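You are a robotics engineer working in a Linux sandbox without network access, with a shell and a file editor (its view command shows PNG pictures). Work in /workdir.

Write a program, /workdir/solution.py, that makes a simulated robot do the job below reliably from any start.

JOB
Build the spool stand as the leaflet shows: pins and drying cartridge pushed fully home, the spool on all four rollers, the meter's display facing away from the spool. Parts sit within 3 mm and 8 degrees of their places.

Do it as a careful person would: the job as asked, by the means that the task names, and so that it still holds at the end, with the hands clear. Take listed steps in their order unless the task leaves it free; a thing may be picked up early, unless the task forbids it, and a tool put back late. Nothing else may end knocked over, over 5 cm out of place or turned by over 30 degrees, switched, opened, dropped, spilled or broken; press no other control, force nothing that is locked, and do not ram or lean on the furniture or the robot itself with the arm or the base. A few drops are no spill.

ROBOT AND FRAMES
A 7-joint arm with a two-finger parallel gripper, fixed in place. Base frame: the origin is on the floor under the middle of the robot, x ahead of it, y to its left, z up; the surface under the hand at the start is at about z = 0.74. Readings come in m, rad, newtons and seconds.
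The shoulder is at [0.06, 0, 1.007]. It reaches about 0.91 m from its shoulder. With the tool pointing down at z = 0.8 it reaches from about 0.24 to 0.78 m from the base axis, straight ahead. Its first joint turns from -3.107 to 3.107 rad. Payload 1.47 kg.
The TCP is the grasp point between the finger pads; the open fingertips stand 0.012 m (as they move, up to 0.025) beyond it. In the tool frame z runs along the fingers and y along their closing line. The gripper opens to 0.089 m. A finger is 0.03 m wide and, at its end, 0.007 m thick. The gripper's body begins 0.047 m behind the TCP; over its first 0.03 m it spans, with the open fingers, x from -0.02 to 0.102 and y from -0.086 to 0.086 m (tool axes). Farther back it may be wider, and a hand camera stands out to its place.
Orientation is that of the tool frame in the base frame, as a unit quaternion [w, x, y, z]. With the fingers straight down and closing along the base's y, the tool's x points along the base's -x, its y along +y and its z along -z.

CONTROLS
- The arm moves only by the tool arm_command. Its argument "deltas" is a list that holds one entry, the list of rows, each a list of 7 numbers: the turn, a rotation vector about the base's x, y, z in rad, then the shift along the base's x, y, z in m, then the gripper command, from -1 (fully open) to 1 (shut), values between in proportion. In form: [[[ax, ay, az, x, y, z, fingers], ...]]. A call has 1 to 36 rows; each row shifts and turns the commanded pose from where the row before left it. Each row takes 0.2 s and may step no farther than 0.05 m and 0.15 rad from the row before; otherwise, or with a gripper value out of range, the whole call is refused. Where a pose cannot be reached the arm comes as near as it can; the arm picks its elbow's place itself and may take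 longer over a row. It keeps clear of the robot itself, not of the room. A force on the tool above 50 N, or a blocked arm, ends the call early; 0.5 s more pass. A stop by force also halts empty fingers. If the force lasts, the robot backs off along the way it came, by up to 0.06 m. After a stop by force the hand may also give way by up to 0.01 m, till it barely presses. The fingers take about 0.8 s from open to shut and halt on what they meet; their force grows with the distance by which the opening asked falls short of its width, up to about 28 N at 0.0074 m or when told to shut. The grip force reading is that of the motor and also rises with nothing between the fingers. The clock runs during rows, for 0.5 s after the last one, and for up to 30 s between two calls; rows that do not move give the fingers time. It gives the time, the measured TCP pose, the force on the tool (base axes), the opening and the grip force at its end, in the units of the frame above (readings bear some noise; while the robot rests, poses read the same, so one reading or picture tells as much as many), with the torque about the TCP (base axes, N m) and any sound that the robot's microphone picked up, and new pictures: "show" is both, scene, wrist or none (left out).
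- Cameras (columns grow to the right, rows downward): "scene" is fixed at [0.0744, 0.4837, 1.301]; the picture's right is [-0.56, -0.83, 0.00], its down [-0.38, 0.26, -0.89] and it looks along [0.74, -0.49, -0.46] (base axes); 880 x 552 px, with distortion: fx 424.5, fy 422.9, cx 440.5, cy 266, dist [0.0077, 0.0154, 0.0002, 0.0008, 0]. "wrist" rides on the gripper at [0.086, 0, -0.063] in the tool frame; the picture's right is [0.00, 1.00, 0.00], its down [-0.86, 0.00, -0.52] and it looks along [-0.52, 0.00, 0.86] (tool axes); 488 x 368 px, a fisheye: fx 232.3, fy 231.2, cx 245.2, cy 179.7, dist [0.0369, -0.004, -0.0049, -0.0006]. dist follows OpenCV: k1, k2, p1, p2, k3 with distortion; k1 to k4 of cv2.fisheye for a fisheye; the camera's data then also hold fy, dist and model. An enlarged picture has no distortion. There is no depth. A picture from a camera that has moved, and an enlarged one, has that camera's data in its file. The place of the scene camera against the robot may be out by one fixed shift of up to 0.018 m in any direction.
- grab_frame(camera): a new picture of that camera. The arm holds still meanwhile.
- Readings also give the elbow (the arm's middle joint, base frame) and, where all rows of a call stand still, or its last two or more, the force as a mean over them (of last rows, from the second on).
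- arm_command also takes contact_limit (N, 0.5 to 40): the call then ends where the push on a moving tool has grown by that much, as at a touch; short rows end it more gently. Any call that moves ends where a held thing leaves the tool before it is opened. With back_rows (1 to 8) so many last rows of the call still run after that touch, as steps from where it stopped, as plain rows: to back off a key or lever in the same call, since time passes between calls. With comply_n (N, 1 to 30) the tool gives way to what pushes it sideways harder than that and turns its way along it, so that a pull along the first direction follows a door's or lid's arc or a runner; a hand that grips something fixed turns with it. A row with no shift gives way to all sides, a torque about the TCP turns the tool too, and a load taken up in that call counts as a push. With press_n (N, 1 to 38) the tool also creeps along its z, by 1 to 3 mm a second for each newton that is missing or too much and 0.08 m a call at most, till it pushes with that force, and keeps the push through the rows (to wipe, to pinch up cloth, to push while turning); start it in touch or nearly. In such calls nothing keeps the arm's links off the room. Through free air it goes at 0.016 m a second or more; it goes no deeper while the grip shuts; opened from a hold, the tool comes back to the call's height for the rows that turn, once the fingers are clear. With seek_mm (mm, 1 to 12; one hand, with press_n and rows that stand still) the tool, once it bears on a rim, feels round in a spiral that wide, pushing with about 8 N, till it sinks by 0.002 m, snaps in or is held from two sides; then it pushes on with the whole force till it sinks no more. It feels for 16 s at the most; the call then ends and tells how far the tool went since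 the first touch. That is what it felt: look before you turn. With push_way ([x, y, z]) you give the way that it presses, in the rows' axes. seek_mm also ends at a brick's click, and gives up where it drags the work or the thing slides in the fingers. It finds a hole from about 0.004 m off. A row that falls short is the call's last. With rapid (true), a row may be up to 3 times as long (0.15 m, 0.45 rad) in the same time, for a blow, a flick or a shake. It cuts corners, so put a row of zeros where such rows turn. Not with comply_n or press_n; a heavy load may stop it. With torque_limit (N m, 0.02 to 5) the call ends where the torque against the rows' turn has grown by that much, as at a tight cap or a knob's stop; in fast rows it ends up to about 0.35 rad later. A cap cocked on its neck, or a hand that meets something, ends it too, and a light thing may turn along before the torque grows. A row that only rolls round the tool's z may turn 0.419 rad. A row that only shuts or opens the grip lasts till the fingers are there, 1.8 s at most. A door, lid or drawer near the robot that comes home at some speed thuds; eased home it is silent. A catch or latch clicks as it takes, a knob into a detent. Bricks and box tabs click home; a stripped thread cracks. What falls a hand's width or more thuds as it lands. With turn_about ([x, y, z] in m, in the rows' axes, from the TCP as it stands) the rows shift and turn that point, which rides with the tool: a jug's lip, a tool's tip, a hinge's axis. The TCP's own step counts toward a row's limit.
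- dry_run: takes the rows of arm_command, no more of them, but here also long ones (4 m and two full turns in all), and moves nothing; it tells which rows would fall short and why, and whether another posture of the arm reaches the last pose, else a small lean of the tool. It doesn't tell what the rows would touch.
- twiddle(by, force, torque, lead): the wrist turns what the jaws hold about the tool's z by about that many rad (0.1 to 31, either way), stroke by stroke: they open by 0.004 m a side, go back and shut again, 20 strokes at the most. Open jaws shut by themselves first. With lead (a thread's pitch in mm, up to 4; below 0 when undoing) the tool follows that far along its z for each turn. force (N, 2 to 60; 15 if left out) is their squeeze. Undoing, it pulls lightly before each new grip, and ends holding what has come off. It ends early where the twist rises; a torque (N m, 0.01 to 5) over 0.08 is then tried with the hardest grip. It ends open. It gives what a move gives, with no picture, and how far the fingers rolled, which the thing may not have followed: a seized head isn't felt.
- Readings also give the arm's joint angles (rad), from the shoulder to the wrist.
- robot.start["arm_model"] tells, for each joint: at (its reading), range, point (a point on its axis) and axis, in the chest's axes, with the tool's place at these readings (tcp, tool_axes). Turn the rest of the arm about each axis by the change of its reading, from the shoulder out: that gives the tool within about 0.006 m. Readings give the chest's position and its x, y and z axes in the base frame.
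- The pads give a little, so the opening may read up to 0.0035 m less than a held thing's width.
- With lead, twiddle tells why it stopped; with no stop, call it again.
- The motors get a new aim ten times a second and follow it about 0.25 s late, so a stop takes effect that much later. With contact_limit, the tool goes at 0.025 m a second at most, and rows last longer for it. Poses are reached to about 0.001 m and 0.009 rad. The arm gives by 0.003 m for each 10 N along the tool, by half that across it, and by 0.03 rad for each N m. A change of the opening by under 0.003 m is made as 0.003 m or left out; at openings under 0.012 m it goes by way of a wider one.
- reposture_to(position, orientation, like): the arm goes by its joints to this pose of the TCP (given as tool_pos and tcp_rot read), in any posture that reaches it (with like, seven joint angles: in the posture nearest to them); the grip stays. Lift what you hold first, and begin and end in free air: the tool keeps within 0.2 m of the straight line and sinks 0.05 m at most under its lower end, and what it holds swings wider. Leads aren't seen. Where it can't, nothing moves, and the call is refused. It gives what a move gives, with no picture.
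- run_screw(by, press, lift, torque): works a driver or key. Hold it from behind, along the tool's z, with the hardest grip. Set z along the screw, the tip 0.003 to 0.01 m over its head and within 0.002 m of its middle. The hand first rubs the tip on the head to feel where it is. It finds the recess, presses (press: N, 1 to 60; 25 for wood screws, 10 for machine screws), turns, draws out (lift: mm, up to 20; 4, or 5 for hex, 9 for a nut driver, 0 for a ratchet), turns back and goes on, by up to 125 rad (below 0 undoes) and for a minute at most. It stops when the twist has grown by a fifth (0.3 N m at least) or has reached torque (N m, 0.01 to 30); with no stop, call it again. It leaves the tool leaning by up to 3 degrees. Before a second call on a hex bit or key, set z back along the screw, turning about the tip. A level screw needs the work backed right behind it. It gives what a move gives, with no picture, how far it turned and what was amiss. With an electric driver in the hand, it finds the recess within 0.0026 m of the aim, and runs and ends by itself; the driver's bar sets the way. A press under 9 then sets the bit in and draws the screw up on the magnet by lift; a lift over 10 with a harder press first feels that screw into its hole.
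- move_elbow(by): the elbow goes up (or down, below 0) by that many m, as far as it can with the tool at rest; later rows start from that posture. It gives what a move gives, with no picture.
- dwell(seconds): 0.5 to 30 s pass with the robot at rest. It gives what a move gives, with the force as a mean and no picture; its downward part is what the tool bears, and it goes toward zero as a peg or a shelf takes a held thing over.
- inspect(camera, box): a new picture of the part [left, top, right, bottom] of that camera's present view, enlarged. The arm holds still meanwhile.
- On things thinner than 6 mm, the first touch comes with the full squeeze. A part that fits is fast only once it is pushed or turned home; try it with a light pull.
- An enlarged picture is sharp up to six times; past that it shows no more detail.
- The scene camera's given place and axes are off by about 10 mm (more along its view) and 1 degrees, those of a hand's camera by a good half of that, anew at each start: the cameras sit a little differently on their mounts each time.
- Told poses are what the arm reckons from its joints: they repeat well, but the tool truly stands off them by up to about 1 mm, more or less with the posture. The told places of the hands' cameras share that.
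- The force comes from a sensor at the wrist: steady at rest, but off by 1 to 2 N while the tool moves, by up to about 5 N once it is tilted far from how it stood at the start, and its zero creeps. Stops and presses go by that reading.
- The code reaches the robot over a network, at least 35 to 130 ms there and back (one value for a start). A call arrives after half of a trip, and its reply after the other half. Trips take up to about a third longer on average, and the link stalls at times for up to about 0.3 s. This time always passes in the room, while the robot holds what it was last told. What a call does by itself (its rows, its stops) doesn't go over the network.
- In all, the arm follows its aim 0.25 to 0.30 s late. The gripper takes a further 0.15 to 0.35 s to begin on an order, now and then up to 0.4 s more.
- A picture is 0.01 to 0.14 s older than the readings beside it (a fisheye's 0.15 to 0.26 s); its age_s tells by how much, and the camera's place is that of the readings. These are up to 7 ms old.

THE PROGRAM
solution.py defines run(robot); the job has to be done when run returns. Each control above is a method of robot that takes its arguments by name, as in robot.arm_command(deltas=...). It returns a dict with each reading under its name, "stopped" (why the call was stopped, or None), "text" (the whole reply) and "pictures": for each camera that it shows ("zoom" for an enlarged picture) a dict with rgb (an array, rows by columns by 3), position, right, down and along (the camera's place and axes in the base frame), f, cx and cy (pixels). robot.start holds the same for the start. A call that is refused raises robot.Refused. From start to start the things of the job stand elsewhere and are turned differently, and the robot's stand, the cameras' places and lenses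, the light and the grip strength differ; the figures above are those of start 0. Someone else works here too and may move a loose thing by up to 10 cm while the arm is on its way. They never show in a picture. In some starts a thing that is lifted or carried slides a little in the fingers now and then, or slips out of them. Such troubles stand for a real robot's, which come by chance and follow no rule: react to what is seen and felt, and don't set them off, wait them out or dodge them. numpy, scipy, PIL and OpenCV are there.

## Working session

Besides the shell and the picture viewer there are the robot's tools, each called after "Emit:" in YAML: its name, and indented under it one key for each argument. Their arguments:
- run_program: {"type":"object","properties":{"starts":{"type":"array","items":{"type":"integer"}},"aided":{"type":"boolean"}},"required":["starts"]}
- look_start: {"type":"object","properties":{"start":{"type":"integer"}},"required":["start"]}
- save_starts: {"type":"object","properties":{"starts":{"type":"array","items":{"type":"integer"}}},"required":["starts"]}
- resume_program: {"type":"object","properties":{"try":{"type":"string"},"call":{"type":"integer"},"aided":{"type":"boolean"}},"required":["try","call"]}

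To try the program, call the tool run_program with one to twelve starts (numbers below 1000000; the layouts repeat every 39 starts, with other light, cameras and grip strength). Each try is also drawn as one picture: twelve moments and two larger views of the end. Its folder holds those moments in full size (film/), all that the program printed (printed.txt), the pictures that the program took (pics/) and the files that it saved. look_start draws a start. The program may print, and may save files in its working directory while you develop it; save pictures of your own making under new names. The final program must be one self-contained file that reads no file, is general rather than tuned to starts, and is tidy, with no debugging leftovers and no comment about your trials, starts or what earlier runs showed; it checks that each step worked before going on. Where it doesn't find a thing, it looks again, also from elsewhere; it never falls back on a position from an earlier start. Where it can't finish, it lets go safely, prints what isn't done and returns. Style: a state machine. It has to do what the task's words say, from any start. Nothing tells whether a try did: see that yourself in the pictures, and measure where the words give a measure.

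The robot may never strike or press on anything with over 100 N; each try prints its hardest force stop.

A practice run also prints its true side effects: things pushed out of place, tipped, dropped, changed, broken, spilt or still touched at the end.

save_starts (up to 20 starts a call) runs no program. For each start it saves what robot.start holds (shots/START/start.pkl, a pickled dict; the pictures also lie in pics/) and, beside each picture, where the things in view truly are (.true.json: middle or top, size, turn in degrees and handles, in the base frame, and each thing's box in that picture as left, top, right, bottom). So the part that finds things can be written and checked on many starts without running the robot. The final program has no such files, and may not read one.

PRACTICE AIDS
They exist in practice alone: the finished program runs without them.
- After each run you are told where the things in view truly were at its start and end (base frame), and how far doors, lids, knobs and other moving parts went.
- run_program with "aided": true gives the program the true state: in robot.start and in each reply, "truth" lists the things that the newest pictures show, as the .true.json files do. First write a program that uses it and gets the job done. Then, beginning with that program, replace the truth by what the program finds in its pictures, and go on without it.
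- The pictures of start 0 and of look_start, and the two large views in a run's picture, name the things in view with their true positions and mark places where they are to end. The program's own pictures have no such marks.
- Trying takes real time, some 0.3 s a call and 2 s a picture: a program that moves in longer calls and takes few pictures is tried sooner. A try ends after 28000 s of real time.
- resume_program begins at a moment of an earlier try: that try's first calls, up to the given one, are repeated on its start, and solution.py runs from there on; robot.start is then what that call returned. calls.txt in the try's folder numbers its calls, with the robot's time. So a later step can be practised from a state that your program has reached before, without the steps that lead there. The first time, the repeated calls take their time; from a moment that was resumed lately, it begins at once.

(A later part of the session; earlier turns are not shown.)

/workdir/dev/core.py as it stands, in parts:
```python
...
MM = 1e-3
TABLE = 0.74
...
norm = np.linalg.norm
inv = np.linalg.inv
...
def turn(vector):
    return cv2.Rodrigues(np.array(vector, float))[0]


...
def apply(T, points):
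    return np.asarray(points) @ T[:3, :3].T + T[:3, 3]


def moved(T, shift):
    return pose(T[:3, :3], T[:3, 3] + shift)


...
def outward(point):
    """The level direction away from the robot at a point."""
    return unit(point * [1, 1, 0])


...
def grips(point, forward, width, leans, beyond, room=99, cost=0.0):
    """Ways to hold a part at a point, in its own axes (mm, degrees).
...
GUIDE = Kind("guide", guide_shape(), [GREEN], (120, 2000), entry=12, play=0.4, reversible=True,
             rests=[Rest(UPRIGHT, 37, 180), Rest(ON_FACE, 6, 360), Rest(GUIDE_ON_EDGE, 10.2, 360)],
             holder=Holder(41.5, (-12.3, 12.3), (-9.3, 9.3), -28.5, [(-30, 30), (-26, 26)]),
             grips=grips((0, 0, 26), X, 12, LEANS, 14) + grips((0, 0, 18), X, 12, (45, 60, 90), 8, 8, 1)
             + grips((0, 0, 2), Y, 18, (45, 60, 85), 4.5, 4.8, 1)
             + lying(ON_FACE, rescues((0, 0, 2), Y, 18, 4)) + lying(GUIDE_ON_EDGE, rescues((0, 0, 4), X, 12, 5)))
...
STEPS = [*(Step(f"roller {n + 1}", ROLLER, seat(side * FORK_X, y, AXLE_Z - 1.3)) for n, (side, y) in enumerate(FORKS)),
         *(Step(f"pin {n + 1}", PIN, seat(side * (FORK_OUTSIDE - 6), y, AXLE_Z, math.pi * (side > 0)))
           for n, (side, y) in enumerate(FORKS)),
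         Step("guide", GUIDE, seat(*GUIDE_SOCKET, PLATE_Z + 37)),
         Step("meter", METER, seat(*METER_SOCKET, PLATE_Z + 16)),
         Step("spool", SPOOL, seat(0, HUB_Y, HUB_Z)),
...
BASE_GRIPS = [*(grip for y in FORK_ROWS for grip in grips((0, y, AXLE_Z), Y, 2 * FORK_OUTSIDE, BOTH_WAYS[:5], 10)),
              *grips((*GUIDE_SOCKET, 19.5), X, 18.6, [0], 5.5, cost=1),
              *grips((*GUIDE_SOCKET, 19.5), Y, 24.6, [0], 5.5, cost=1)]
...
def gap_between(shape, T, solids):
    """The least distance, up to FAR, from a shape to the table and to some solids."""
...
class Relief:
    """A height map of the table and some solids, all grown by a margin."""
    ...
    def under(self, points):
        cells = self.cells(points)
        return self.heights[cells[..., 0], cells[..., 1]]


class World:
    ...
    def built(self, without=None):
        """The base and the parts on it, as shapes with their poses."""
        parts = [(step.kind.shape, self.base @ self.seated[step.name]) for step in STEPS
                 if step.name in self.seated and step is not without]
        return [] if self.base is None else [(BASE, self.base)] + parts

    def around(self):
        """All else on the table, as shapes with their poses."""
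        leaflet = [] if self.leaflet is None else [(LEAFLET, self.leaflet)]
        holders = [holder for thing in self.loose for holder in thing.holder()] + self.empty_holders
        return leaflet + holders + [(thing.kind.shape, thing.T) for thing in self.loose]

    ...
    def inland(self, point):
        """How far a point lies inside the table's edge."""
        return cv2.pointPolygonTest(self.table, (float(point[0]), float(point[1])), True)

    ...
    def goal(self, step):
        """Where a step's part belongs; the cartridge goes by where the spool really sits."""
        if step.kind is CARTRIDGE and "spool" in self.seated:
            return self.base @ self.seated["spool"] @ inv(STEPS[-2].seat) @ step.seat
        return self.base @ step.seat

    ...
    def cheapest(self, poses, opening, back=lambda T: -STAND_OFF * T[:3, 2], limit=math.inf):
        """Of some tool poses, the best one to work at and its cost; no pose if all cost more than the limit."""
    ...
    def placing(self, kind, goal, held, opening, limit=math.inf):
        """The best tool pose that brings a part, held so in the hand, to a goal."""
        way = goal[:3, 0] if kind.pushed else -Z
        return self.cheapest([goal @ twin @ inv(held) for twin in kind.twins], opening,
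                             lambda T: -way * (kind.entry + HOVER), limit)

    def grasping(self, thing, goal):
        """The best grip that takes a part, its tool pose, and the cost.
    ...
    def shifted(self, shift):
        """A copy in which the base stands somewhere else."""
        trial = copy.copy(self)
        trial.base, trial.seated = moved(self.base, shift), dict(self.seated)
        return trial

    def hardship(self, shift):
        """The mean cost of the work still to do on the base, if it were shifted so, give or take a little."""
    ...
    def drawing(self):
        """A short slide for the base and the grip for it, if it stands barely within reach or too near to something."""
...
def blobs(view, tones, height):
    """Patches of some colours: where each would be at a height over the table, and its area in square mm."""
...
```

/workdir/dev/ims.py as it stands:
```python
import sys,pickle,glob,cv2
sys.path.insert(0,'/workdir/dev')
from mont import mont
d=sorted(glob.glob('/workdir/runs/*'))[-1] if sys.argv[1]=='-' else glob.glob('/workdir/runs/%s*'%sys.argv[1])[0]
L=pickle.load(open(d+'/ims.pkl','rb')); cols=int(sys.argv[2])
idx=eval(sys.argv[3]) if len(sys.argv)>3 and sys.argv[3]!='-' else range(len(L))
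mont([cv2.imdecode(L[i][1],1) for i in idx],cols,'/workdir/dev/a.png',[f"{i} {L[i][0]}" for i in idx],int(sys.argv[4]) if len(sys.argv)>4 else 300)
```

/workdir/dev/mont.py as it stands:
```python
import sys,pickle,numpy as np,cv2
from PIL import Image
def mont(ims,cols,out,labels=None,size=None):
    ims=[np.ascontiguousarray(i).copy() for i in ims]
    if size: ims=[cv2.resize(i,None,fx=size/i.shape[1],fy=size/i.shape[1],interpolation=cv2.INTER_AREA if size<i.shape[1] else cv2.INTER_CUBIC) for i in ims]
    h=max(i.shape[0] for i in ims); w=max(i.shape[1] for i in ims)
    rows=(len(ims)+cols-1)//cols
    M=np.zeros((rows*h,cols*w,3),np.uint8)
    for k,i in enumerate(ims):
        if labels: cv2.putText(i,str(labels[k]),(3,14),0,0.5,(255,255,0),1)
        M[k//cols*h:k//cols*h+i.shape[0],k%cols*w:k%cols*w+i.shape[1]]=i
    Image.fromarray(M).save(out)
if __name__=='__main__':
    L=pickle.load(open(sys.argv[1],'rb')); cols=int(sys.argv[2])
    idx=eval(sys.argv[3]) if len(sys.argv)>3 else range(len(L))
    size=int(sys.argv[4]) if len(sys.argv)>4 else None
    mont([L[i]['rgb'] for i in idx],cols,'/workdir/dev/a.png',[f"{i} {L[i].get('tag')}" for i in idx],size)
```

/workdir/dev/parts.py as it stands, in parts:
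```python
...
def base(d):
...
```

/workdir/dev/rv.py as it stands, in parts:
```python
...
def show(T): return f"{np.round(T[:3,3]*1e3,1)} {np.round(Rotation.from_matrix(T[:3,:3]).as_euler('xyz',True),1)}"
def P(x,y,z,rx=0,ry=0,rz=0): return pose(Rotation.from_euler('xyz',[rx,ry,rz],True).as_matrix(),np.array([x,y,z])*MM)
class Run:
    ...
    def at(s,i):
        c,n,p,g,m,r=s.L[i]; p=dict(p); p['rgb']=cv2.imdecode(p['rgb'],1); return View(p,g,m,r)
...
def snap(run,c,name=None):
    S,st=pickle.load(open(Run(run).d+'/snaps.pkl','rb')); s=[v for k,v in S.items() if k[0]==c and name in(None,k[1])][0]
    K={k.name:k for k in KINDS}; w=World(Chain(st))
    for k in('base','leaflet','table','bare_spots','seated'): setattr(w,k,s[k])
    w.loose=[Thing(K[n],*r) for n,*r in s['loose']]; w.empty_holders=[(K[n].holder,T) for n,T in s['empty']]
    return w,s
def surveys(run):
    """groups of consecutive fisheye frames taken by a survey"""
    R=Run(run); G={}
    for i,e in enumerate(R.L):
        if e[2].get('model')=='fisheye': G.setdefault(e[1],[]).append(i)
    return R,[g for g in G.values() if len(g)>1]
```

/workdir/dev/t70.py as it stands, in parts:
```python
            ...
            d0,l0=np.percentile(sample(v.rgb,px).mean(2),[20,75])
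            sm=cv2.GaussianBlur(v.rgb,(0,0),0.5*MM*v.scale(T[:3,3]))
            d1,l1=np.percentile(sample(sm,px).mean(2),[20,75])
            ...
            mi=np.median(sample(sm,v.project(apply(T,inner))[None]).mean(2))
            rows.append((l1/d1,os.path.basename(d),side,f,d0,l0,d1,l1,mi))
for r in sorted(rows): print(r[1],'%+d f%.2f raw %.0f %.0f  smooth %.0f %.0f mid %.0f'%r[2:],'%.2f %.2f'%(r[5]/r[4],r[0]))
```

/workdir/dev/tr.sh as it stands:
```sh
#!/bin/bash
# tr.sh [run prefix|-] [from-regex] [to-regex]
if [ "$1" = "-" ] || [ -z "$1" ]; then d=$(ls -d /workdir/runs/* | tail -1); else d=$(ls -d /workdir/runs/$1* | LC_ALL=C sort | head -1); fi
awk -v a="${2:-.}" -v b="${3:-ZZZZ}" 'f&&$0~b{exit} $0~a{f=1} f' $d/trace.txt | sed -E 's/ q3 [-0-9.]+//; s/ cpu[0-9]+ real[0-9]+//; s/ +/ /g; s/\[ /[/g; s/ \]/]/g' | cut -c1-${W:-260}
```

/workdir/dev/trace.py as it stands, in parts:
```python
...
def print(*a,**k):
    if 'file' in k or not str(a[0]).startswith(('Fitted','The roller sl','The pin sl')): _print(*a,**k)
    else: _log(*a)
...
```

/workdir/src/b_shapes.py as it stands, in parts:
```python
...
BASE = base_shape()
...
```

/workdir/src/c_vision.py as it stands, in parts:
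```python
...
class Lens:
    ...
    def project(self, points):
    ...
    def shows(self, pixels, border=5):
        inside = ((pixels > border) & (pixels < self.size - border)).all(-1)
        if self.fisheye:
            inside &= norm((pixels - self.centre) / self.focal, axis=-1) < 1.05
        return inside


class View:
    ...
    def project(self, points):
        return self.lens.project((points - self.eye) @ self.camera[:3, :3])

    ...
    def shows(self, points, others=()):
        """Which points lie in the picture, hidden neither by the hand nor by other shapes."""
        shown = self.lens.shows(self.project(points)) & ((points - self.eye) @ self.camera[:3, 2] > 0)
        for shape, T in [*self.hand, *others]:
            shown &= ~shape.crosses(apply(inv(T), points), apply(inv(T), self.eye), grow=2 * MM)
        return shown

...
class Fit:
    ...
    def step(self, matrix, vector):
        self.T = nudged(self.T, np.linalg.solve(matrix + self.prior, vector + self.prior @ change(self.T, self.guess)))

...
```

```bash
cd /workdir/dev; sed -i 's/0.5\*MM\*v.scale(T\[:3,3\])/2*v.blur/; s/rows.append((l1\/d1/rows.append(((l1+10)\/(d1+10)/' t70.py; python3 t70.py > /tmp/o.txt; awk '{printf "%s ", $NF} END{print ""}' /tmp/o.txt | fold -w 220
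cat > t71.py <<'EOF'
from rv import *
import os
out=[]
for d in sorted(glob.glob('/workdir/runs/04[27]*')):
    R=Run(os.path.basename(d)); F=[e[3][1] for e in R.L if e[2].get('model')=='fisheye']; base=np.median(F); r=np.array([e[3][1]/base for e in R.L if e[2].get('model')!='fisheye'])
    print(os.path.basename(d),'%.2f'%base,np.round(np.array(F)/base,2).min(),np.round(np.array(F)/base,2).max(),np.percentile(r,[0,2,10,50,90,98,100]).round(2))
EOF
python3 t71.py
```

```text
1.02 1.03 1.03 1.03 1.03 1.04 1.04 1.04 1.04 1.04 1.04 1.04 1.05 1.05 1.05 1.05 1.05 1.05 1.05 1.05 1.05 1.05 1.05 1.05 1.06 1.06 1.06 1.06 1.06 1.07 1.07 1.07 1.07 1.07 1.07 1.07 1.07 1.07 1.07 1.07 1.07 1.07 1.07 1.08 
1.08 1.08 1.08 1.09 1.09 1.09 1.10 1.13 1.14 1.14 1.15 1.15 1.88 1.89 1.90 1.92 1.96 1.98 1.98 2.01 2.06 2.09 2.10 2.10 2.11 2.11 2.11 2.12 2.12 2.12 2.13 2.13 2.14 2.14 2.14 2.15 2.16 2.17 2.17 2.20 2.22 2.22 2.23 2.23 
2.23 2.23 2.24 2.25 2.26 2.26 2.27 2.27 2.28 2.33 2.33 2.34 2.34 2.35 2.35 2.35 2.36 2.36 2.36 2.36 2.36 2.36 2.38 2.38 2.38 2.39 2.42 2.43 2.44 2.48 2.49 2.49 2.52 2.52 2.56 2.57 2.57 2.58 2.61 2.63 2.64 
042_start144 5.28 0.87 1.25 [0.66 0.71 0.83 0.95 1.15 1.3  1.43]
042_start146 1.09 0.96 1.05 [0.65 0.68 0.85 0.97 1.11 3.21 3.36]
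042_start155 0.95 0.93 1.05 [0.74 0.79 0.91 1.01 1.13 2.36 2.92]
042_start259 0.90 0.96 1.07 [0.76 0.76 0.83 1.02 1.25 1.31 1.35]
042_start313 0.99 0.94 1.05 [0.73 0.77 0.84 0.95 1.09 1.82 2.95]
042_start314 1.21 0.91 1.08 [0.6  0.61 0.78 0.93 1.07 1.17 1.44]
042_start316 1.15 0.88 1.06 [0.66 0.73 0.81 0.95 1.1  1.35 1.35]
042_start319 1.28 0.95 1.03 [0.8  0.86 0.93 1.06 1.2  2.45 2.97]
042_start321 1.04 0.88 1.05 [0.8  0.83 0.88 1.01 1.17 2.56 2.99]
042_start324 1.09 0.95 1.02 [0.54 0.62 0.79 0.95 1.07 1.15 3.04]
042_start327 0.68 0.95 1.11 [0.83 0.85 0.9  1.04 1.25 2.59 2.83]
042_start344 1.18 0.86 1.08 [0.66 0.69 0.86 1.   1.13 1.22 1.39]
047_start144 5.48 0.9 1.02 [0.62 0.63 0.76 0.91 1.06 1.18 1.38]
047_start146 1.14 0.92 1.03 [0.59 0.63 0.79 0.93 1.07 2.97 3.18]
047_start400 0.95 0.98 1.07 [0.77 0.78 0.88 1.03 1.16 1.25 1.38]
047_start401 0.90 0.88 1.15 [0.71 0.8  0.86 0.99 1.1  2.34 3.04]
047_start402 1.01 0.91 1.07 [0.62 0.65 0.79 1.01 1.13 1.24 3.14]
047_start403 1.23 0.85 1.11 [0.69 0.79 0.86 1.01 1.18 1.29 1.33]
047_start404 1.00 0.85 1.17 [0.77 0.78 0.88 1.   1.18 1.25 1.49]
047_start405 1.06 0.9 1.09 [0.66 0.67 0.88 0.99 1.37 2.5  3.  ]
047_start406 1.00 0.98 1.05 [0.73 0.83 0.87 1.02 1.2  2.23 2.93]
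047_start407 0.99 0.88 1.03 [0.75 0.82 0.88 1.   1.13 1.3  1.3 ]
047_start408 1.04 0.9 1.14 [0.73 0.8  0.89 0.99 1.1  1.2  1.37]
047_start409 1.12 0.98 1.05 [0.67 0.67 0.8  0.94 1.08 1.18 1.4 ]
```

```bash
cd /workdir; W=170 dev/tr.sh 047_start404 "== draw_base roller 1 c57" "== reach roller" | grep -v "^ c.* \(10[0-9][0-9]\)\.[0-9]\]"; grep -h "sight_base" runs/047_start404/trace.txt | awk '{print $4,$5,$6,$7,$8,$9,$10,$11}' | sed -n '1~6p' | cut -c1-60; cat > dev/t72.py <<'EOF'
from rv import *
import time
w,s=snap('047_start404',308,'choose'); step=STEPS[8]; goal=w.goal(step); print(show(w.base),show(goal))
th=[t for t in w.loose if t.kind is GUIDE][0]; g,T,c=w.grasping(th,goal); print(c,show(inv(g.T)),g.cost)
for g in GUIDE.grips[:14]: print(show(inv(g.T)),g.cost,w.placing(GUIDE,goal,inv(g.T),g.opening)[1], w.cheapest([th.T@tw@g.T for tw in GUIDE.twins],g.opening)[1])
t=time.time(); print(w.hardship(np.zeros(3)), w.drawing(),time.time()-t)
EOF
cd dev; python3 t72.py
```

```text
== draw_base roller 1 c57
 c58 t192 1 [551.3 346.7 898.2] e [-0.5 0.5 -0.9] 3 F [0.0, -0.4, -0.2] w78.1/0 q7 1.2 
 c59 t195 13 [396.2 572.7 898.2] e [-0.5 -0.5 -0.9] 4 F [-0.2, -0.4, 0.1] w78.1/0 q7 0.3 
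 c60 t198 3 [396.7 573.3 842.4] e [0. 0.1 -0.8] 4 F [-0.1, -0.4, 0.0] w78.1/0 q7 0.3 
 #27 sight_base base [385.1 562.9 740.] [-0. 0. 138.4] d [-2. 1.2 0. 0. -0. 7.4] m0.02 s0.10 c0.35 seen1.00 = 0.27
 #28 sight_base base [393.2 577.2 739.9] [0. 0. 137.6] d [6.2 15.4 -0.1 -0.1 -0.1 -6.9] m0.08 s0.10 c0.29 seen0.94 = 0.24
== survey roller 1 c61
 c62 t204 19 [54.5 529.8 1093.] e [-0.5 -0.5 -0.8] 7 F [0.1, -0.7, 0.2] w78.1/0 q7 -0.1 
 c66 t209 10 [475.7 240. 1093.] e [-0.2 -0.3 -0.8] 2 F [-0.1, -0.5, 0.0] w78.1/0 q7 -0.0 
 #29 find_base base [371.6 647.3 739.9] [-0. 0. 142.2] d [-0.1 15. -0.1 0. -0.4 73.7] m1.11 s0.81 c1.00 seen1.00 = 1.31
 leaflet [540. 690. 740.] [0. 0. -52.]
 c70 t224 5 [389.9 565.2 977.6] e [-0.2 0.3 -1.2] 9 F [-0.2, -0.1, 0.0] w78.1/0 q7 2.2 
 #33 sight_base base [369.7 647. 739.3] [0.1 0. 142.8] d [-2. -0.3 -0.7 -1. 0.2 -25.6] m0.88 s0.80 c1.00 seen1.00 = 1.30
== choose roller 1 c71
== draw_base roller 1 c71
 c72 t255 1 [389.8 565.1 977.8] e [-0.3 0.2 -1.] 9 F [-0.1, -0.2, 0.0] w78.1/0 q7 2.2 
 c75 t263 10 [311.1 560.1 1101.] e [0.2 -0.3 0.6] 3 F [0.0, 0.0, 0.3] w78.1/0 q7 0.2 
 c76 t274 8 [330.4 595.4 843.1] e [0.1 0. 0.5] 3 F [-0.2, -0.2, 0.1] w78.1/0 q7 0.2 
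 #34 sight_base base [369.1 648. 740.2] [-0. 0. 142.7] d [-0.6 1. 0.2 0.1 -0.2 -35.4] m1.23 s0.77 c1.00 seen0.74 = 1.27
 c78 t277 5 [330.2 596.5 793.6] e [0.5 0.2 0.2] 3 F [-0.3, -0.3, 0.1] w78.1/0 q7 0.2 
 c79 t279 1 [330.4 596.3 793.7] e [0.7 0. 0.3] 3 F [-0.4, 0.2, -0.1] w65.9/17 q7 0.2 
 c80 t282 11 [307.6 557.4 793.3] e [0.2 0.2 -0.1] 2 F [-0.2, -1.1, 0.1] w65.9/17 q7 0.2 
 c81 t283 1 [307.6 557.4 794.5] e [0.2 0.2 1.1] 2 F [0.1, -0.2, -0.1] w78.1/0 q7 0.2 
 c82 t285 5 [307.7 557.9 844.2] e [0.3 0.7 0.8] 2 F [-0.1, -0.2, 0.0] w78.1/0 q7 0.2 
== survey roller 1 c82
 #35 find_base base [349.2 608.8 740.1] [0. 0. 143.1] d [-3.6 13.8 0.1 -0.3 0. -15.9] m1.49 s0.83 c1.00 seen0.90 = 1.33
 leaflet [540. 690. 740.] [0. 0. -52.]
 c93 t313 5 [265.3 617.3 977.9] e [0.2 0.8 -0.9] 4 F [-0.1, -0.2, 0.1] w78.1/0 q7 -1.9 
 #40 sight_base base [347.2 610.5 740.] [-0. -0. 143.] d [-1.9 1.6 0. 0.7 0.3 -1.3] m1.54 s0.82 c0.99 seen1.00 = 1.31
== choose roller 1 c94
== draw_base roller 1 c94
== choose roller 1 c94
[385.1 562.9 740. ] [ -0. 0. 138.4]
[347.1 609.6 740.2] [ -0.1 -0. 143. ]
[347.1 609.8 740.3] [ -0.1 -0. 143. ]
[346.7 608.7 739.8] [ -0.1 -0. 143.6] d
[347.5 609.1 740.2] [ 0. 0. 144.] d
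[347.8 609.8 740.2] [ -0. 0. 143.9] d
[347.9 609.5 740. ] [ -0. 0. 143.6]
[347.6 609.7 740. ] [ -0. -0. 143.4]
[348. 608.4 740. ] [ -0. -0. 143.9]
[348.3 608.3 739.8] [ -0.    0.1 144.1] [417.7 653.1 788.4] [ -0.    0.1 144.1]
20.143474117330438 [ 0.  -0.  37.2] [180.   0.   0.] 0.0
[ 0.  -0.  37.2] [180.   0.   0.] 0.0 inf 0.1434741173304374
[-0.   0.  37.2] [180.   0. 180.] 0.0 inf 0.1434741173304374
[-6.7 -0.  36.3] [180. -15.   0.] 0.0 inf 0.3634819584733547
[ 6.7  0.  36.3] [180. -15. 180.] 0.0 inf 0.398173039731596
[-13.   -0.   33.7] [180. -30.   0.] 0.0 inf 1.0586620135980136
[13.   0.  33.7] [180. -30. 180.] 0.0 inf 1.053365188108803
[-18.4  -0.   29.6] [180. -45.   0.] 0.0 inf 2.232809760245292
[18.4  0.  29.6] [180. -45. 180.] 0.0 inf 2.1857864630076707
[-0.  -0.  29.9] [180. -45.   0.] 1 inf 2.8275818790156744
[ 0.   0.  29.9] [180. -45. 180.] 1 inf 2.1751237588344616
[-2.6 -0.  26.7] [180. -60.   0.] 1 inf 4.401545738557291
[ 2.6  0.  26.7] [180. -60. 180.] 1 inf inf
[-2.  -0.  17.2] [180. -90.   0.] 1 inf inf
[ 2.   0.  17.2] [  0. -90.   0.] 1 inf inf
41.39258977659475 None 26.007417678833008<sys>:0: UserWarning: Gimbal lock detected. Setting third angle to zero since it is not possible to uniquely determine all angles.
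```

```bash
cd /workdir/dev; cat > t72.py <<'EOF'
from rv import *
import time
for c in (94,332):
  w,s=snap('047_start404',c,'choose'); others=w.around(); relief=Relief(others,.008); print(c,w.hardship(np.zeros(3)),w.inland(w.base[:3,3]))
  for length,yaw in itertools.product((0.045,0.07,0.1),np.radians([0,-40,40,-80,80])):
    shift = turn(Z * yaw) @ outward(w.base[:3, 3]) * -length; trial=w.shifted(shift)
    a=relief.under(apply(trial.base, BASE.sparse)).max() < TABLE + 0.009; b=gap_between(BASE, moved(w.base, shift / 2), others) > MM
    print(length,round(np.degrees(yaw)),a,b,round(w.inland(trial.base[:3,3]),2), round(w.hardship(shift),1) if a and b else '', [round(g.cost+max(x.cheapest([x.base@g.T],g.opening)[1] for x in (w,trial)),1) for g in BASE_GRIPS[::3]] if a and b else '')
EOF
python3 t72.py
```

```text
94 42.9883622832373 0.2691795230435527
0.045 0 True True 0.23 2.2 [np.float64(4.3), np.float64(0.2), inf, inf, np.float64(0.4), np.float64(0.2), inf, inf]
0.045 -40 True True 0.23 5.1 [np.float64(4.3), np.float64(0.2), inf, inf, np.float64(0.4), np.float64(0.2), inf, inf]
0.045 40 True True 0.24 14.3 [np.float64(4.3), np.float64(0.2), inf, inf, np.float64(0.5), np.float64(0.2), inf, inf]
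0.045 -80 True True 0.25 43.5 [np.float64(4.3), np.float64(0.2), np.float64(5.0), inf, np.float64(0.4), np.float64(0.2), inf, inf]
0.045 80 True True 0.27 41.8 [inf, np.float64(0.2), inf, inf, np.float64(4.5), np.float64(0.2), inf, inf]
0.07 0 True True 0.2 1.8 [np.float64(4.3), np.float64(0.2), inf, inf, np.float64(0.4), np.float64(0.2), inf, inf]
0.07 -40 True True 0.21 2.3 [np.float64(4.3), np.float64(0.2), inf, inf, np.float64(0.4), np.float64(0.2), inf, inf]
0.07 40 True True 0.23 1.9 [inf, np.float64(0.2), inf, inf, np.float64(4.5), np.float64(0.2), inf, inf]
0.07 -80 False True 0.24  
0.07 80 True True 0.28 41.8 [inf, np.float64(0.2), inf, inf, np.float64(4.5), np.float64(0.2), inf, inf]
0.1 0 True True 0.17 1.8 [np.float64(4.3), np.float64(0.2), inf, inf, np.float64(4.4), np.float64(0.2), inf, inf]
0.1 -40 True True 0.18 2.4 [np.float64(4.3), np.float64(0.2), inf, inf, np.float64(0.4), np.float64(0.2), inf, inf]
0.1 40 True True 0.21 1.8 [inf, np.float64(0.2), inf, inf, np.float64(4.5), np.float64(0.2), inf, inf]
0.1 -80 False True 0.22  
0.1 80 True True 0.28 41.8 [inf, np.float64(0.2), inf, inf, inf, np.float64(0.2), inf, inf]
332 41.39258977659475 0.27811816741105
0.045 0 True True 0.23 1.7 [inf, inf, inf, inf, inf, inf, inf, inf]
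0.045 -40 True True 0.24 5.2 [inf, inf, inf, inf, inf, inf, inf, inf]
0.045 40 True True 0.25 14.8 [inf, inf, inf, inf, inf, inf, inf, inf]
0.045 -80 True True 0.26 41.4 [inf, inf, inf, inf, inf, inf, inf, inf]
0.045 80 True True 0.28 41.3 [inf, inf, inf, inf, inf, inf, inf, inf]
0.07 0 False True 0.21  
0.07 -40 True True 0.21 1.7 [inf, inf, inf, inf, inf, inf, inf, inf]
0.07 40 True True 0.24 1.4 [inf, inf, inf, inf, inf, inf, inf, inf]
0.07 -80 False True 0.25  
0.07 80 True True 0.29 41.3 [inf, inf, inf, inf, inf, inf, inf, inf]
0.1 0 False True 0.18  
0.1 -40 True True 0.19 1.9 [inf, inf, inf, inf, inf, inf, inf, inf]
0.1 40 False True 0.22  
0.1 -80 False True 0.23  
0.1 80 True True 0.29 41.3 [inf, inf, inf, inf, inf, inf, inf, inf]
```

View /workdir/runs/047_start404/film.png

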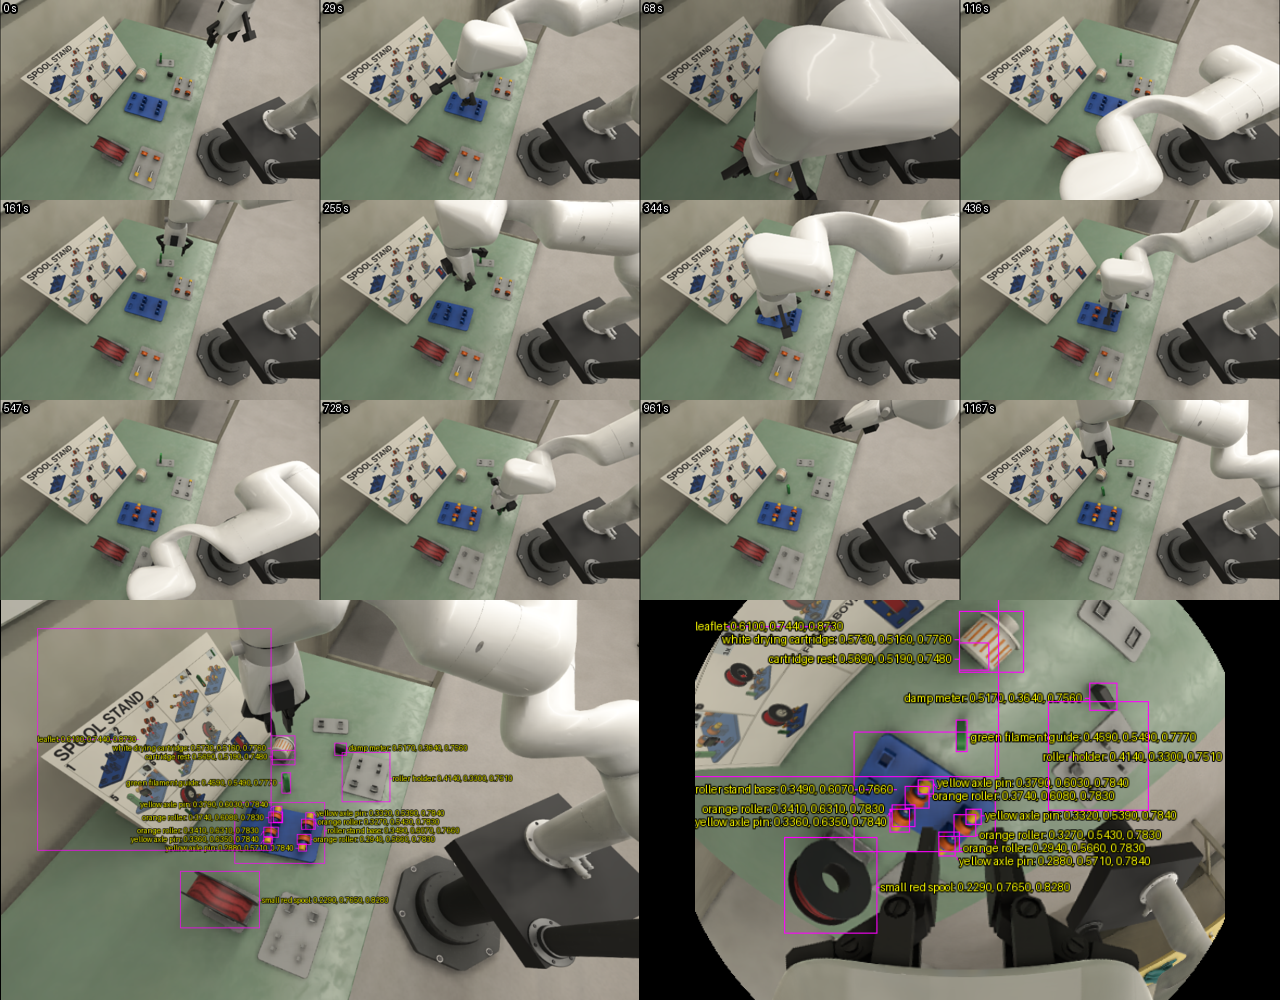

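```bash
cd /workdir; python3 dev/ims.py 047_start405 3 "[162,164,165,166,169,175]" 440; W=150 dev/tr.sh 047_start405 "== draw_base guide c327" "== give_up" | grep -v "^ c" | head -30
```

```text
== draw_base guide c327
== choose guide c327
== survey guide c327
 #178 find_base base [324.7 468.4 739.8] [-0. -0. 177.3] d [13.4 -5.7 -0.2 0.2 0.3 -48.] m1.11 s0.64 c0.87 seen1.00 = 1.07
 leaflet [510. 610. 740.] [0. 0. -52.]
== choose guide c335
== draw_base guide c335
== choose guide c335
== survey guide c335
 #182 find_base base [324.2 469. 740.] [-0. -0. 177.2] d [14.2 -5.6 0. 0.1 0.4 -49.2] m1.03 s0.63 c0.89 seen1.00 = 1.08
 leaflet [510. 610. 740.] [0. 0. -52.]
== choose guide c343
== draw_base guide c343
== choose guide c343
== survey guide c343
 #187 find_base base [324.4 468.5 740.2] [-0. -0. 177.] d [11.9 -5.9 0.2 0.2 0.2 -52.8] m1.03 s0.64 c0.90 seen1.00 = 1.09
 leaflet [510. 610. 740.] [0. 0. -52.]
== choose guide c355
== draw_base guide c355
== choose guide c355
== survey guide c355
 #193 find_base base [323.9 468.6 739.7] [-0. -0. 177.2] d [13.3 -6.3 -0.3 0.1 0.3 -48.7] m1.15 s0.62 c0.89 seen1.00 = 1.07
 leaflet [510. 610. 740.] [0. 0. -52.]
== choose guide c361
== draw_base guide c361
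== choose guide c361
== survey guide c361
 #197 find_base base [323.9 468.9 740.1] [-0. -0. 177.3] d [14.2 -6.7 0.1 0.1 0.3 -46.9] m1.05 s0.64 c0.87 seen1.00 = 1.08
 leaflet [510. 610. 740.] [0. 0. -52.]
== choose guide c369
```

View /workdir/dev/a.png

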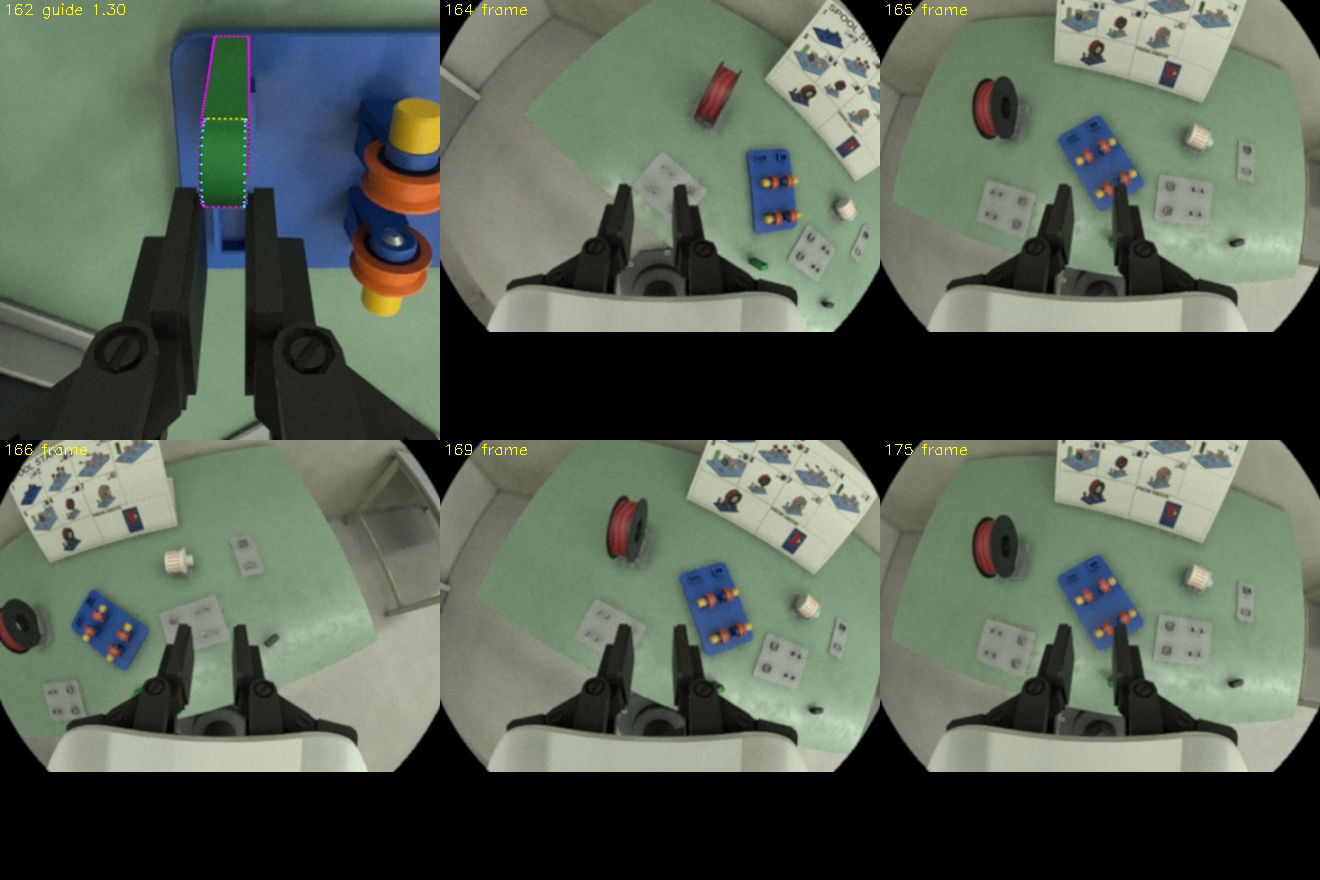

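```bash
cd /workdir/dev; cat > t73.py <<'EOF'
from rv import *
R,G=surveys('047_start405'); w,s=snap('047_start405',327,'choose')
for g in G[1:4]:
  for i in g:
    v=R.at(i)
    for p,a in blobs(v,GUIDE.tones,GUIDE.stored.height):
        if norm(p[:2]-[.25,.31])<.06: print(i,p*1e3,round(a),round(w.inland(p),3),v.shows(p[None]),v.lens.shows(v.project(p)),v.shows(p[None],w.built()[1:]))
EOF
python3 t73.py
```

```text
101 [248.46 310.81 781.5 ] 705 0.105 [False] True [False]
102 [243.34 308.92 781.5 ] 97 0.1 [False] True [False]
103 [246.87 316.71 781.5 ] 278 0.108 [False] True [False]
104 [248.84 310.2  781.5 ] 731 0.105 [False] True [False]
105 [255.3  305.15 781.5 ] 230 0.105 [False] True [False]
107 [253.33 310.84 781.5 ] 898 0.108 [False] True [False]
108 [248.64 310.4  781.5 ] 725 0.105 [False] True [False]
109 [250.29 309.52 781.5 ] 635 0.105 [False] True [False]
110 [242.99 309.72 781.5 ] 136 0.1 [False] True [False]
```

```bash
cd /workdir; W=150 dev/tr.sh 047_start401 "== align pin 4" "== set_down" | cut -c1-150
```

```text
== align pin 4 c245 held [-23.9 0.2 16.] [180. -0.2 -179.3]
 #135 sight_held pin [422.8 424.4 783.3] [0.2 0.2 177.5] d [0. -0. -0. -0.2 -4.2 -5.] m1.17 s0.86 c0.94 seen0.89 = 1.34
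 #136 sight_base base [355.2 362.9 740.] [0. 0. -2.8] d [-0.2 0.1 0. 0.3 0. 30.1] m0.68 s0.81 c0.94 seen0.27 = 1.28
 c248 t492 2 [439.5 424.2 799.6] e [0.2 -0.3 0.2] 7 F [0.1, 0.3, -0.2] w15.9/17 q7 0.7 
 #137 sight_held pin [415.4 424.6 783.9] [0.1 -0.2 177.4] d [-0. -0. 0. -0. -0.8 -0.9] m1.14 s0.86 c0.94 seen0.88 = 1.33
 #138 sight_base base [355.2 362.8 740.3] [0. 0. -2.6] d [0. -0.2 0.3 0.5 0. 3.9] m0.59 s0.81 c0.96 seen0.20 = 1.29
== slide_in pin 4 c249 held [-23.9 0.2 16.] [180. -0.4 -178.9]
 c250 t494 2 [436.8 425. 799.7] e [0.7 -0.4 0.1] 4 F [-0.3, 0.4, 0.0] w15.9/18 q7 0.7 
 c251 t495 3 [429.4 425.5 800.] e [0.8 -0.2 0.4] 3 F [1.4, 1.0, -1.2] w15.9/18 q7 0.7 
 #139 sight_base base [353.9 363. 740.3] [0.1 0. -2.2] d [-1.3 0.2 0.3 1. -0. 41.8] m0.49 s0.82 c0.95 seen0.19 = 1.29
 #140 sight_held pin [405.4 425.9 784.2] [0.1 -0.1 177.3] d [0. -0. -0. -0. -0.8 0.3] m1.25 s0.82 c0.97 seen0.82 = 1.31
 c253 t497 4 [420.6 425.6 799.2] e [0.7 -0.5 -0.5] 3 F [0.0, 0.2, -2.2] w15.9/18 q7 0.7 
 #141 sight_base base [350.9 361.8 740.1] [0. 0. -0.8] d [-3. -1.1 0.1 0.5 0.1 23.8] m0.38 s0.86 c0.95 seen0.15 = 1.34
 #142 sight_held pin [396.7 425.8 783.4] [0.2 0.2 177.8] d [0.1 -0. 0. -0.1 -2.9 -0.2] m1.23 s0.79 c0.96 seen0.77 = 1.27
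 #143 sight_held pin [397.4 425.8 783.6] [0.1 1. 177.8] d [-0.4 -0. 1.9 2. 51.9 -0.2] m1.32 s0.79 c0.96 seen0.77 = 1.27
 #144 sight_held pin [397.1 425.7 783.4] [0.2 1. 177.8] d [0.5 -0. 6. -0.7 -18.3 0.3] m1.31 s0.80 c0.96 seen0.77 = 1.28
 c255 t500 5 [439.5 425.1 800.1] e [0.5 -0.7 0.4] 1 F [0.0, 0.3, -0.2] w15.6/18 q7 0.7 
== carry pin 4 c255 held [-23.7 0.3 16.] [180. -0.6 -178.9]
 c256 t501 4 [440.6 425.7 799.9] e [0.8 -0.5 0.5] 7 F [-0.1, 0.2, -0.2] w15.6/18 q7 0.7 
== align pin 4 c256 held [-23.7 0.3 16.] [180. -0.6 -178.9]
 #145 sight_held pin [416.6 425.2 784.3] [0.1 -0.1 179.3] d [0. -0.1 -0. -0.1 -6.4 3.4] m1.01 s0.74 c0.95 seen0.88 = 1.21
 #146 sight_held pin [416.6 425.2 784.] [0.2 1.4 179.6] d [0.6 -0.1 -1.2 -0.9 -66.4 8.7] m1.21 s0.86 c0.95 seen0.88 = 1.34
 #147 sight_base base [352.8 362.1 740.] [0. 0. -1.9] d [1.8 0.3 0. 0.1 0.1 16.2] m0.76 s0.80 c0.97 seen0.27 = 1.29
 c259 t503 2 [437.1 424.8 799.7] e [0.9 -0.2 0.8] 6 F [0.3, 0.2, 0.1] w15.6/17 q7 0.7 
 #148 sight_held pin [412.7 424.9 784.4] [0. -0.2 178.4] d [-0. -0. -0. -0. -1.1 0.5] m1.17 s0.85 c0.96 seen0.88 = 1.33
 #149 sight_base base [353.1 362.3 740.3] [0. 0. -1.8] d [0.4 0.2 0.3 0.5 0.1 2.5] m0.62 s0.80 c0.91 seen0.20 = 1.26
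== slide_in pin 4 c260 held [-23.7 0.4 16.4] [-180. -2.5 -179.4]
 c261 t505 2 [433.5 426. 799.6] e [-0. 0.1 0.4] 4 F [0.1, 0.3, -0.1] w15.6/18 q7 0.7 
 c262 t506 3 [426.5 425.8 798.9] e [0.5 -0.4 -0.3] 2 F [0.3, 0.8, -2.2] w15.6/18 q7 0.7 
 #150 sight_base base [352.5 362.2 740.] [0. 0. -1.7] d [-0.6 -0.1 0. 0.1 0.1 1.6] m0.57 s0.83 c0.99 seen0.19 = 1.33
 #151 sight_held pin [402.2 425.9 783.5] [0. 0. 178.4] d [0. 0. -0. -0. -0.8 0.6] m1.22 s0.85 c0.97 seen0.81 = 1.33
 c264 t508 4 [417.7 425.4 799.6] e [0.7 -0.5 0.7] 2 F [0.2, 1.1, -2.3] w15.6/18 q7 0.7 
 #152 sight_base base [345.9 360.7 740.1] [0. -0. 0.5] d [-6.6 -1.5 0.1 0.4 -0.2 38.6] m0.38 s0.81 c0.97 seen0.09 = 1.30
 #153 sight_held pin [393.5 425.5 784.2] [0. 0.2 178.4] d [0.1 -0. 0. -0.1 -2.3 0.6] m1.20 s0.83 c0.96 seen0.81 = 1.31
 c266 t510 5 [433.5 425.3 799.2] e [0.7 -0.7 0.3] 3 F [-0.2, 0.2, -0.2] w15.6/18 q7 0.7 
== carry pin 4 c266 held [-23.5 0.4 16.4] [-180. -2.7 -179.5]
 c267 t512 4 [434.5 426.1 799.5] e [0.9 -1. 0.5] 4 F [0.1, 0.2, -0.1] w15.6/18 q7 0.6 
== align pin 4 c267 held [-23.5 0.4 16.4] [-180. -2.7 -179.5]
 #154 sight_held pin [410.2 425.2 784.3] [0.1 -0. -179.2] d [-0. -0. 0.1 -0. 0.2 0.4] m1.11 s0.86 c0.96 seen0.89 = 1.35
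 #155 sight_base base [347. 360.6 740.] [-0. 0. 0.4] d [1. -0.1 0. -0. 0.1 -3.] m0.88 s0.77 c0.99 seen0.29 = 1.26
 c270 t513 2 [429.3 426.2 799.5] e [1.5 -0.5 0.8] 8 F [0.1, 0.2, -0.3] w15.6/17 q7 0.7 
 #156 sight_held pin [405. 425.3 784.2] [0. 0. -179.3] d [-0. -0. -0. 0. -0.8 0.] m1.12 s0.87 c0.96 seen0.89 = 1.35
 #157 sight_base base [347.2 360.5 740.3] [0. -0. 0.5] d [0.2 -0.1 0.3 0.5 -0. 1.8] m0.63 s0.80 c0.91 seen0.21 = 1.25
== slide_in pin 4 c271 held [-23.6 0.4 16.4] [-180. -2.7 -179.5]
 c272 t515 2 [426.5 426.7 800.3] e [1.5 -0.5 1.2] 6 F [0.0, 0.0, -0.1] w15.6/18 q7 0.7 
 c273 t516 3 [418.6 427. 799.8] e [1.1 -0.2 0.7] 5 F [0.7, 0.0, -0.6] w15.6/18 q7 0.7 
 #158 sight_base base [345.6 360.8 740.1] [0. 0. 1.1] d [-1.6 0.2 0.1 0.3 0.2 11.7] m0.51 s0.77 c0.97 seen0.17 = 1.26
 #159 sight_held pin [394.2 426.1 784.7] [-0. -0.2 -179.2] d [-0. -0. 0. 0. -0.6 0.6] m1.22 s0.88 c0.98 seen0.89 = 1.37
 c275 t518 4 [432.5 426.9 800.3] e [0.9 -0.6 1.2] 7 F [-0.2, 0.0, -0.1] w15.6/18 q7 0.6 
== carry pin 4 c275 held [-23.6 0.4 16.4] [-180. -2.8 -179.6]
 c276 t520 4 [433.6 427.8 799.2] e [1. -0.3 0.4] 5 F [-0.1, 0.1, -0.1] w15.6/18 q7 0.6 
== align pin 4 c276 held [-23.6 0.4 16.4] [-180. -2.8 -179.6]
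 #160 sight_held pin [409.2 426.7 784.1] [-0. -0.4 -178.7] d [0. -0. -0. -0. 1.1 -0.1] m1.10 s0.88 c0.96 seen0.89 = 1.36
 #161 sight_base base [345.8 360.9 740.] [0. 0. 1.2] d [0.3 0.2 0. 0. 0.1 0.3] m0.83 s0.79 c0.95 seen0.28 = 1.27
 c279 t521 2 [426.7 427.5 800.2] e [0.9 -0.6 1.4] 7 F [0.0, -0.1, 0.0] w15.6/18 q7 0.6 
 #162 sight_held pin [402.3 426.4 785.1] [-0. -0.3 -178.7] d [-0. -0. -0. 0. -0.8 0.] m1.14 s0.85 c0.97 seen0.89 = 1.34
 #163 sight_base base [345.6 360.9 740.3] [0. -0. 1.2] d [-0.2 0. 0.3 0.4 -0. 1.] m0.60 s0.77 c0.92 seen0.21 = 1.24
== slide_in pin 4 c280 held [-23.6 0.4 16.4] [-180. -2.7 -179.6]
 c281 t523 2 [423.3 427.7 800.1] e [0.7 -1. 1.] 5 F [0.0, 0.2, -0.1] w15.6/18 q7 0.7 
 c282 t524 3 [416.3 428.6 799.6] e [1.2 0.1 0.5] 2 F [1.1, 0.4, -1.1] w15.6/17 q7 0.7 
 #164 sight_base base [344.6 361.1 740.2] [0. 0. 1.8] d [-1.1 0.2 0.2 0.7 0.2 9.6] m0.52 s0.82 c0.96 seen0.19 = 1.29
 #165 sight_held pin [391.9 427.5 784.4] [-0.1 -0.1 -178.7] d [0. 0. -0. 0. -1.3 0.3] m1.21 s0.85 c0.97 seen0.89 = 1.34
 c284 t526 4 [408.1 428.6 799.3] e [1.3 -0. 0.3] 1 F [1.4, 0.5, -0.4] w15.6/18 q7 0.7 
 #166 sight_base base [339.1 360.1 740.1] [0. 0. 4.3] d [-5.5 -1. 0.1 0.4 0.1 43.8] m0.39 s0.88 c0.99 seen0.10 = 1.38
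 #167 sight_held pin [383.7 427.3 784.1] [-0.1 -0.1 -178.2] d [-0. -0. 0. 0. -0. 0.5] m1.20 s0.86 c0.97 seen0.89 = 1.35
 c286 t528 4 [422.1 428.7 799.6] e [0.9 -1. 0.6] 1 F [-0.2, 0.2, -0.2] w15.6/18 q7 0.6 
== carry pin 4 c286 held [-23.6 0.4 16.4] [-180. -2.8 -179.6]
```

```bash
cd /workdir/dev; cat > t74.py <<'EOF'
from rv import *
import re,os
def pp(l): 
    a,b=[np.array(x.split(),float) for x in re.findall(r'\[([^\]]*)\]',l)[:2]]; return P(*a,*b)
rows=[]
for d in sorted(glob.glob('/workdir/runs/036*')+glob.glob('/workdir/runs/04[27]*')+[g for a in sys.argv[1:] for g in glob.glob('/workdir/runs/%s*'%a)]):
    if sys.argv[1:] and not any(os.path.basename(d).startswith(a) for a in sys.argv[1:]): continue
    L=open(d+'/trace.txt').read().split('\n== ')
    for i,b in enumerate(L):
        if b.startswith('slide_in pin'):
            n=int(b.split()[2]); step=STEPS[3+n]; ls=b.split('\n'); prev=L[i-1].split('\n')
            B0=pp([l for l in prev if 'sight_base' in l][-1]); held=pp(ls[0])
            mv=[l for l in ls if re.match(r'\s+c\d+',l)]
            E=[np.array(re.findall(r'\[([^\]]*)\]',l)[1].split(),float) for l in mv]; F=[np.array(re.findall(r'\[([^\]]*)\]',l)[2].split(','),float) for l in mv]
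            G=B0@step.seat; Bs=[pp(l) for l in ls if 'sight_base' in l]
            if not Bs: continue
            drag=((Bs[-1]@step.seat)-G)[:3,3]@G[:3,0]*1e3
            ok=L[i+1].startswith('release'); R=G[:3,:3].T
            rows.append((os.path.basename(d),n,ok,drag,*(R@E[1])[1:],*(R@E[2])[1:],*(R@(F[1]-F[0])),*(R@(F[2]-F[0]))))
A=np.array([r[1:] for r in rows],float); print(len(A),'fail',(A[:,1]==0).sum(), 'by pin',[( (A[:,0]==n).sum(),((A[:,0]==n)&(A[:,1]==0)).sum()) for n in (1,2,3,4)])
print('e mean',A[:,3:7].mean(0),'sd',A[:,3:7].std(0))
for name,col in (('ez1',4),('ez2',6),('Fz1',9),('Fz2',12),('ey1',3),('ey2',5)):
    o=np.argsort(A[:,col]); print(name,*['%.1f:%.0f%%/%.1f'%(A[c,col].mean(),100*(1-A[c,1].mean()),A[c,2].mean()) for c in np.array_split(o,7)])
for r in rows:
    if not r[2]: print(r[0],r[1],np.round(r[3:],1))
EOF
python3 t74.py
```

```text
150 fail 12 by pin [(np.int64(37), np.int64(2)), (np.int64(35), np.int64(0)), (np.int64(37), np.int64(3)), (np.int64(41), np.int64(7))]
e mean [-0.   -0.11  0.   -0.17] sd [0.39 0.29 0.4  0.29]
ez1 -0.5:0%/2.2 -0.3:5%/2.0 -0.2:9%/1.8 -0.1:5%/0.6 -0.0:10%/2.0 0.1:0%/2.1 0.4:29%/3.0
ez2 -0.6:5%/1.2 -0.4:0%/2.3 -0.3:0%/1.5 -0.2:5%/2.7 -0.1:5%/2.0 0.0:10%/2.2 0.3:33%/1.9
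Fz1 -1.0:32%/3.8 -0.4:5%/2.7 -0.1:5%/1.8 -0.0:5%/1.1 0.1:0%/1.4 0.2:0%/0.7 0.7:10%/2.0
Fz2 -1.3:18%/2.4 -0.4:0%/2.1 -0.3:18%/2.6 -0.2:10%/2.0 -0.1:5%/1.3 0.0:5%/1.9 0.3:0%/1.3
ey1 -0.6:9%/1.4 -0.3:9%/1.8 -0.2:0%/2.2 -0.0:10%/2.6 0.1:10%/1.1 0.3:10%/2.0 0.6:10%/2.7
ey2 -0.6:9%/2.1 -0.3:5%/2.1 -0.2:5%/1.8 -0.0:5%/2.0 0.1:0%/2.0 0.3:5%/1.1 0.7:29%/2.5
036_start155 4 [ 4.9  1.   0.7  1.1  0.5 -2.6 -0.1  0.7  0.5  0.2 -0.2]
036_start155 4 [ 4.5  1.2  0.5  1.6 -0.2 -3.3 -1.2  2.3 -0.2 -0.3  0.1]
042_start259 1 [ 3.  -0.6  0.4 -0.3  0.4 -1.6 -1.  -0.9  0.3 -0.1 -0.1]
042_start313 1 [ 7.4  0.  -0.2  0.3  0.  -1.  -0.6 -1.   0.2  0.1 -0.3]
042_start319 4 [ 5.3 -0.3 -0.1 -0.8  0.3  0.5  1.9 -0.1 -0.1 -0.5 -0.3]
047_start144 3 [ 0.2  0.1 -0.2  0.8  0.1  0.1 -1.6 -0.4 -0.6  1.6 -1. ]
047_start146 3 [ 2.8 -0.8  0.1 -0.2  0.   0.1 -0.2 -0.1  0.2  0.1 -0.3]
047_start401 4 [ 6.3  0.2  0.4  0.5 -0.5 -1.7 -0.7 -1.2 -0.3  0.2 -2.2]
047_start401 4 [ 9.8  0.4 -0.3  0.5  0.7 -0.2 -0.5 -2.1 -0.1 -0.8 -2.2]
047_start401 4 [ 2.3  0.2  0.7  0.6  1.2 -0.7  0.  -0.5  0.2 -0.   0. ]
047_start401 4 [10.1 -0.1  0.5  0.   0.3 -1.1 -0.2 -1.  -1.4 -0.3 -0.3]
047_start408 3 [ 1.3 -0.3 -0.2 -0.5 -0.1 -0.3  0.1 -2.1 -0.3  0.6 -1.9]
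```

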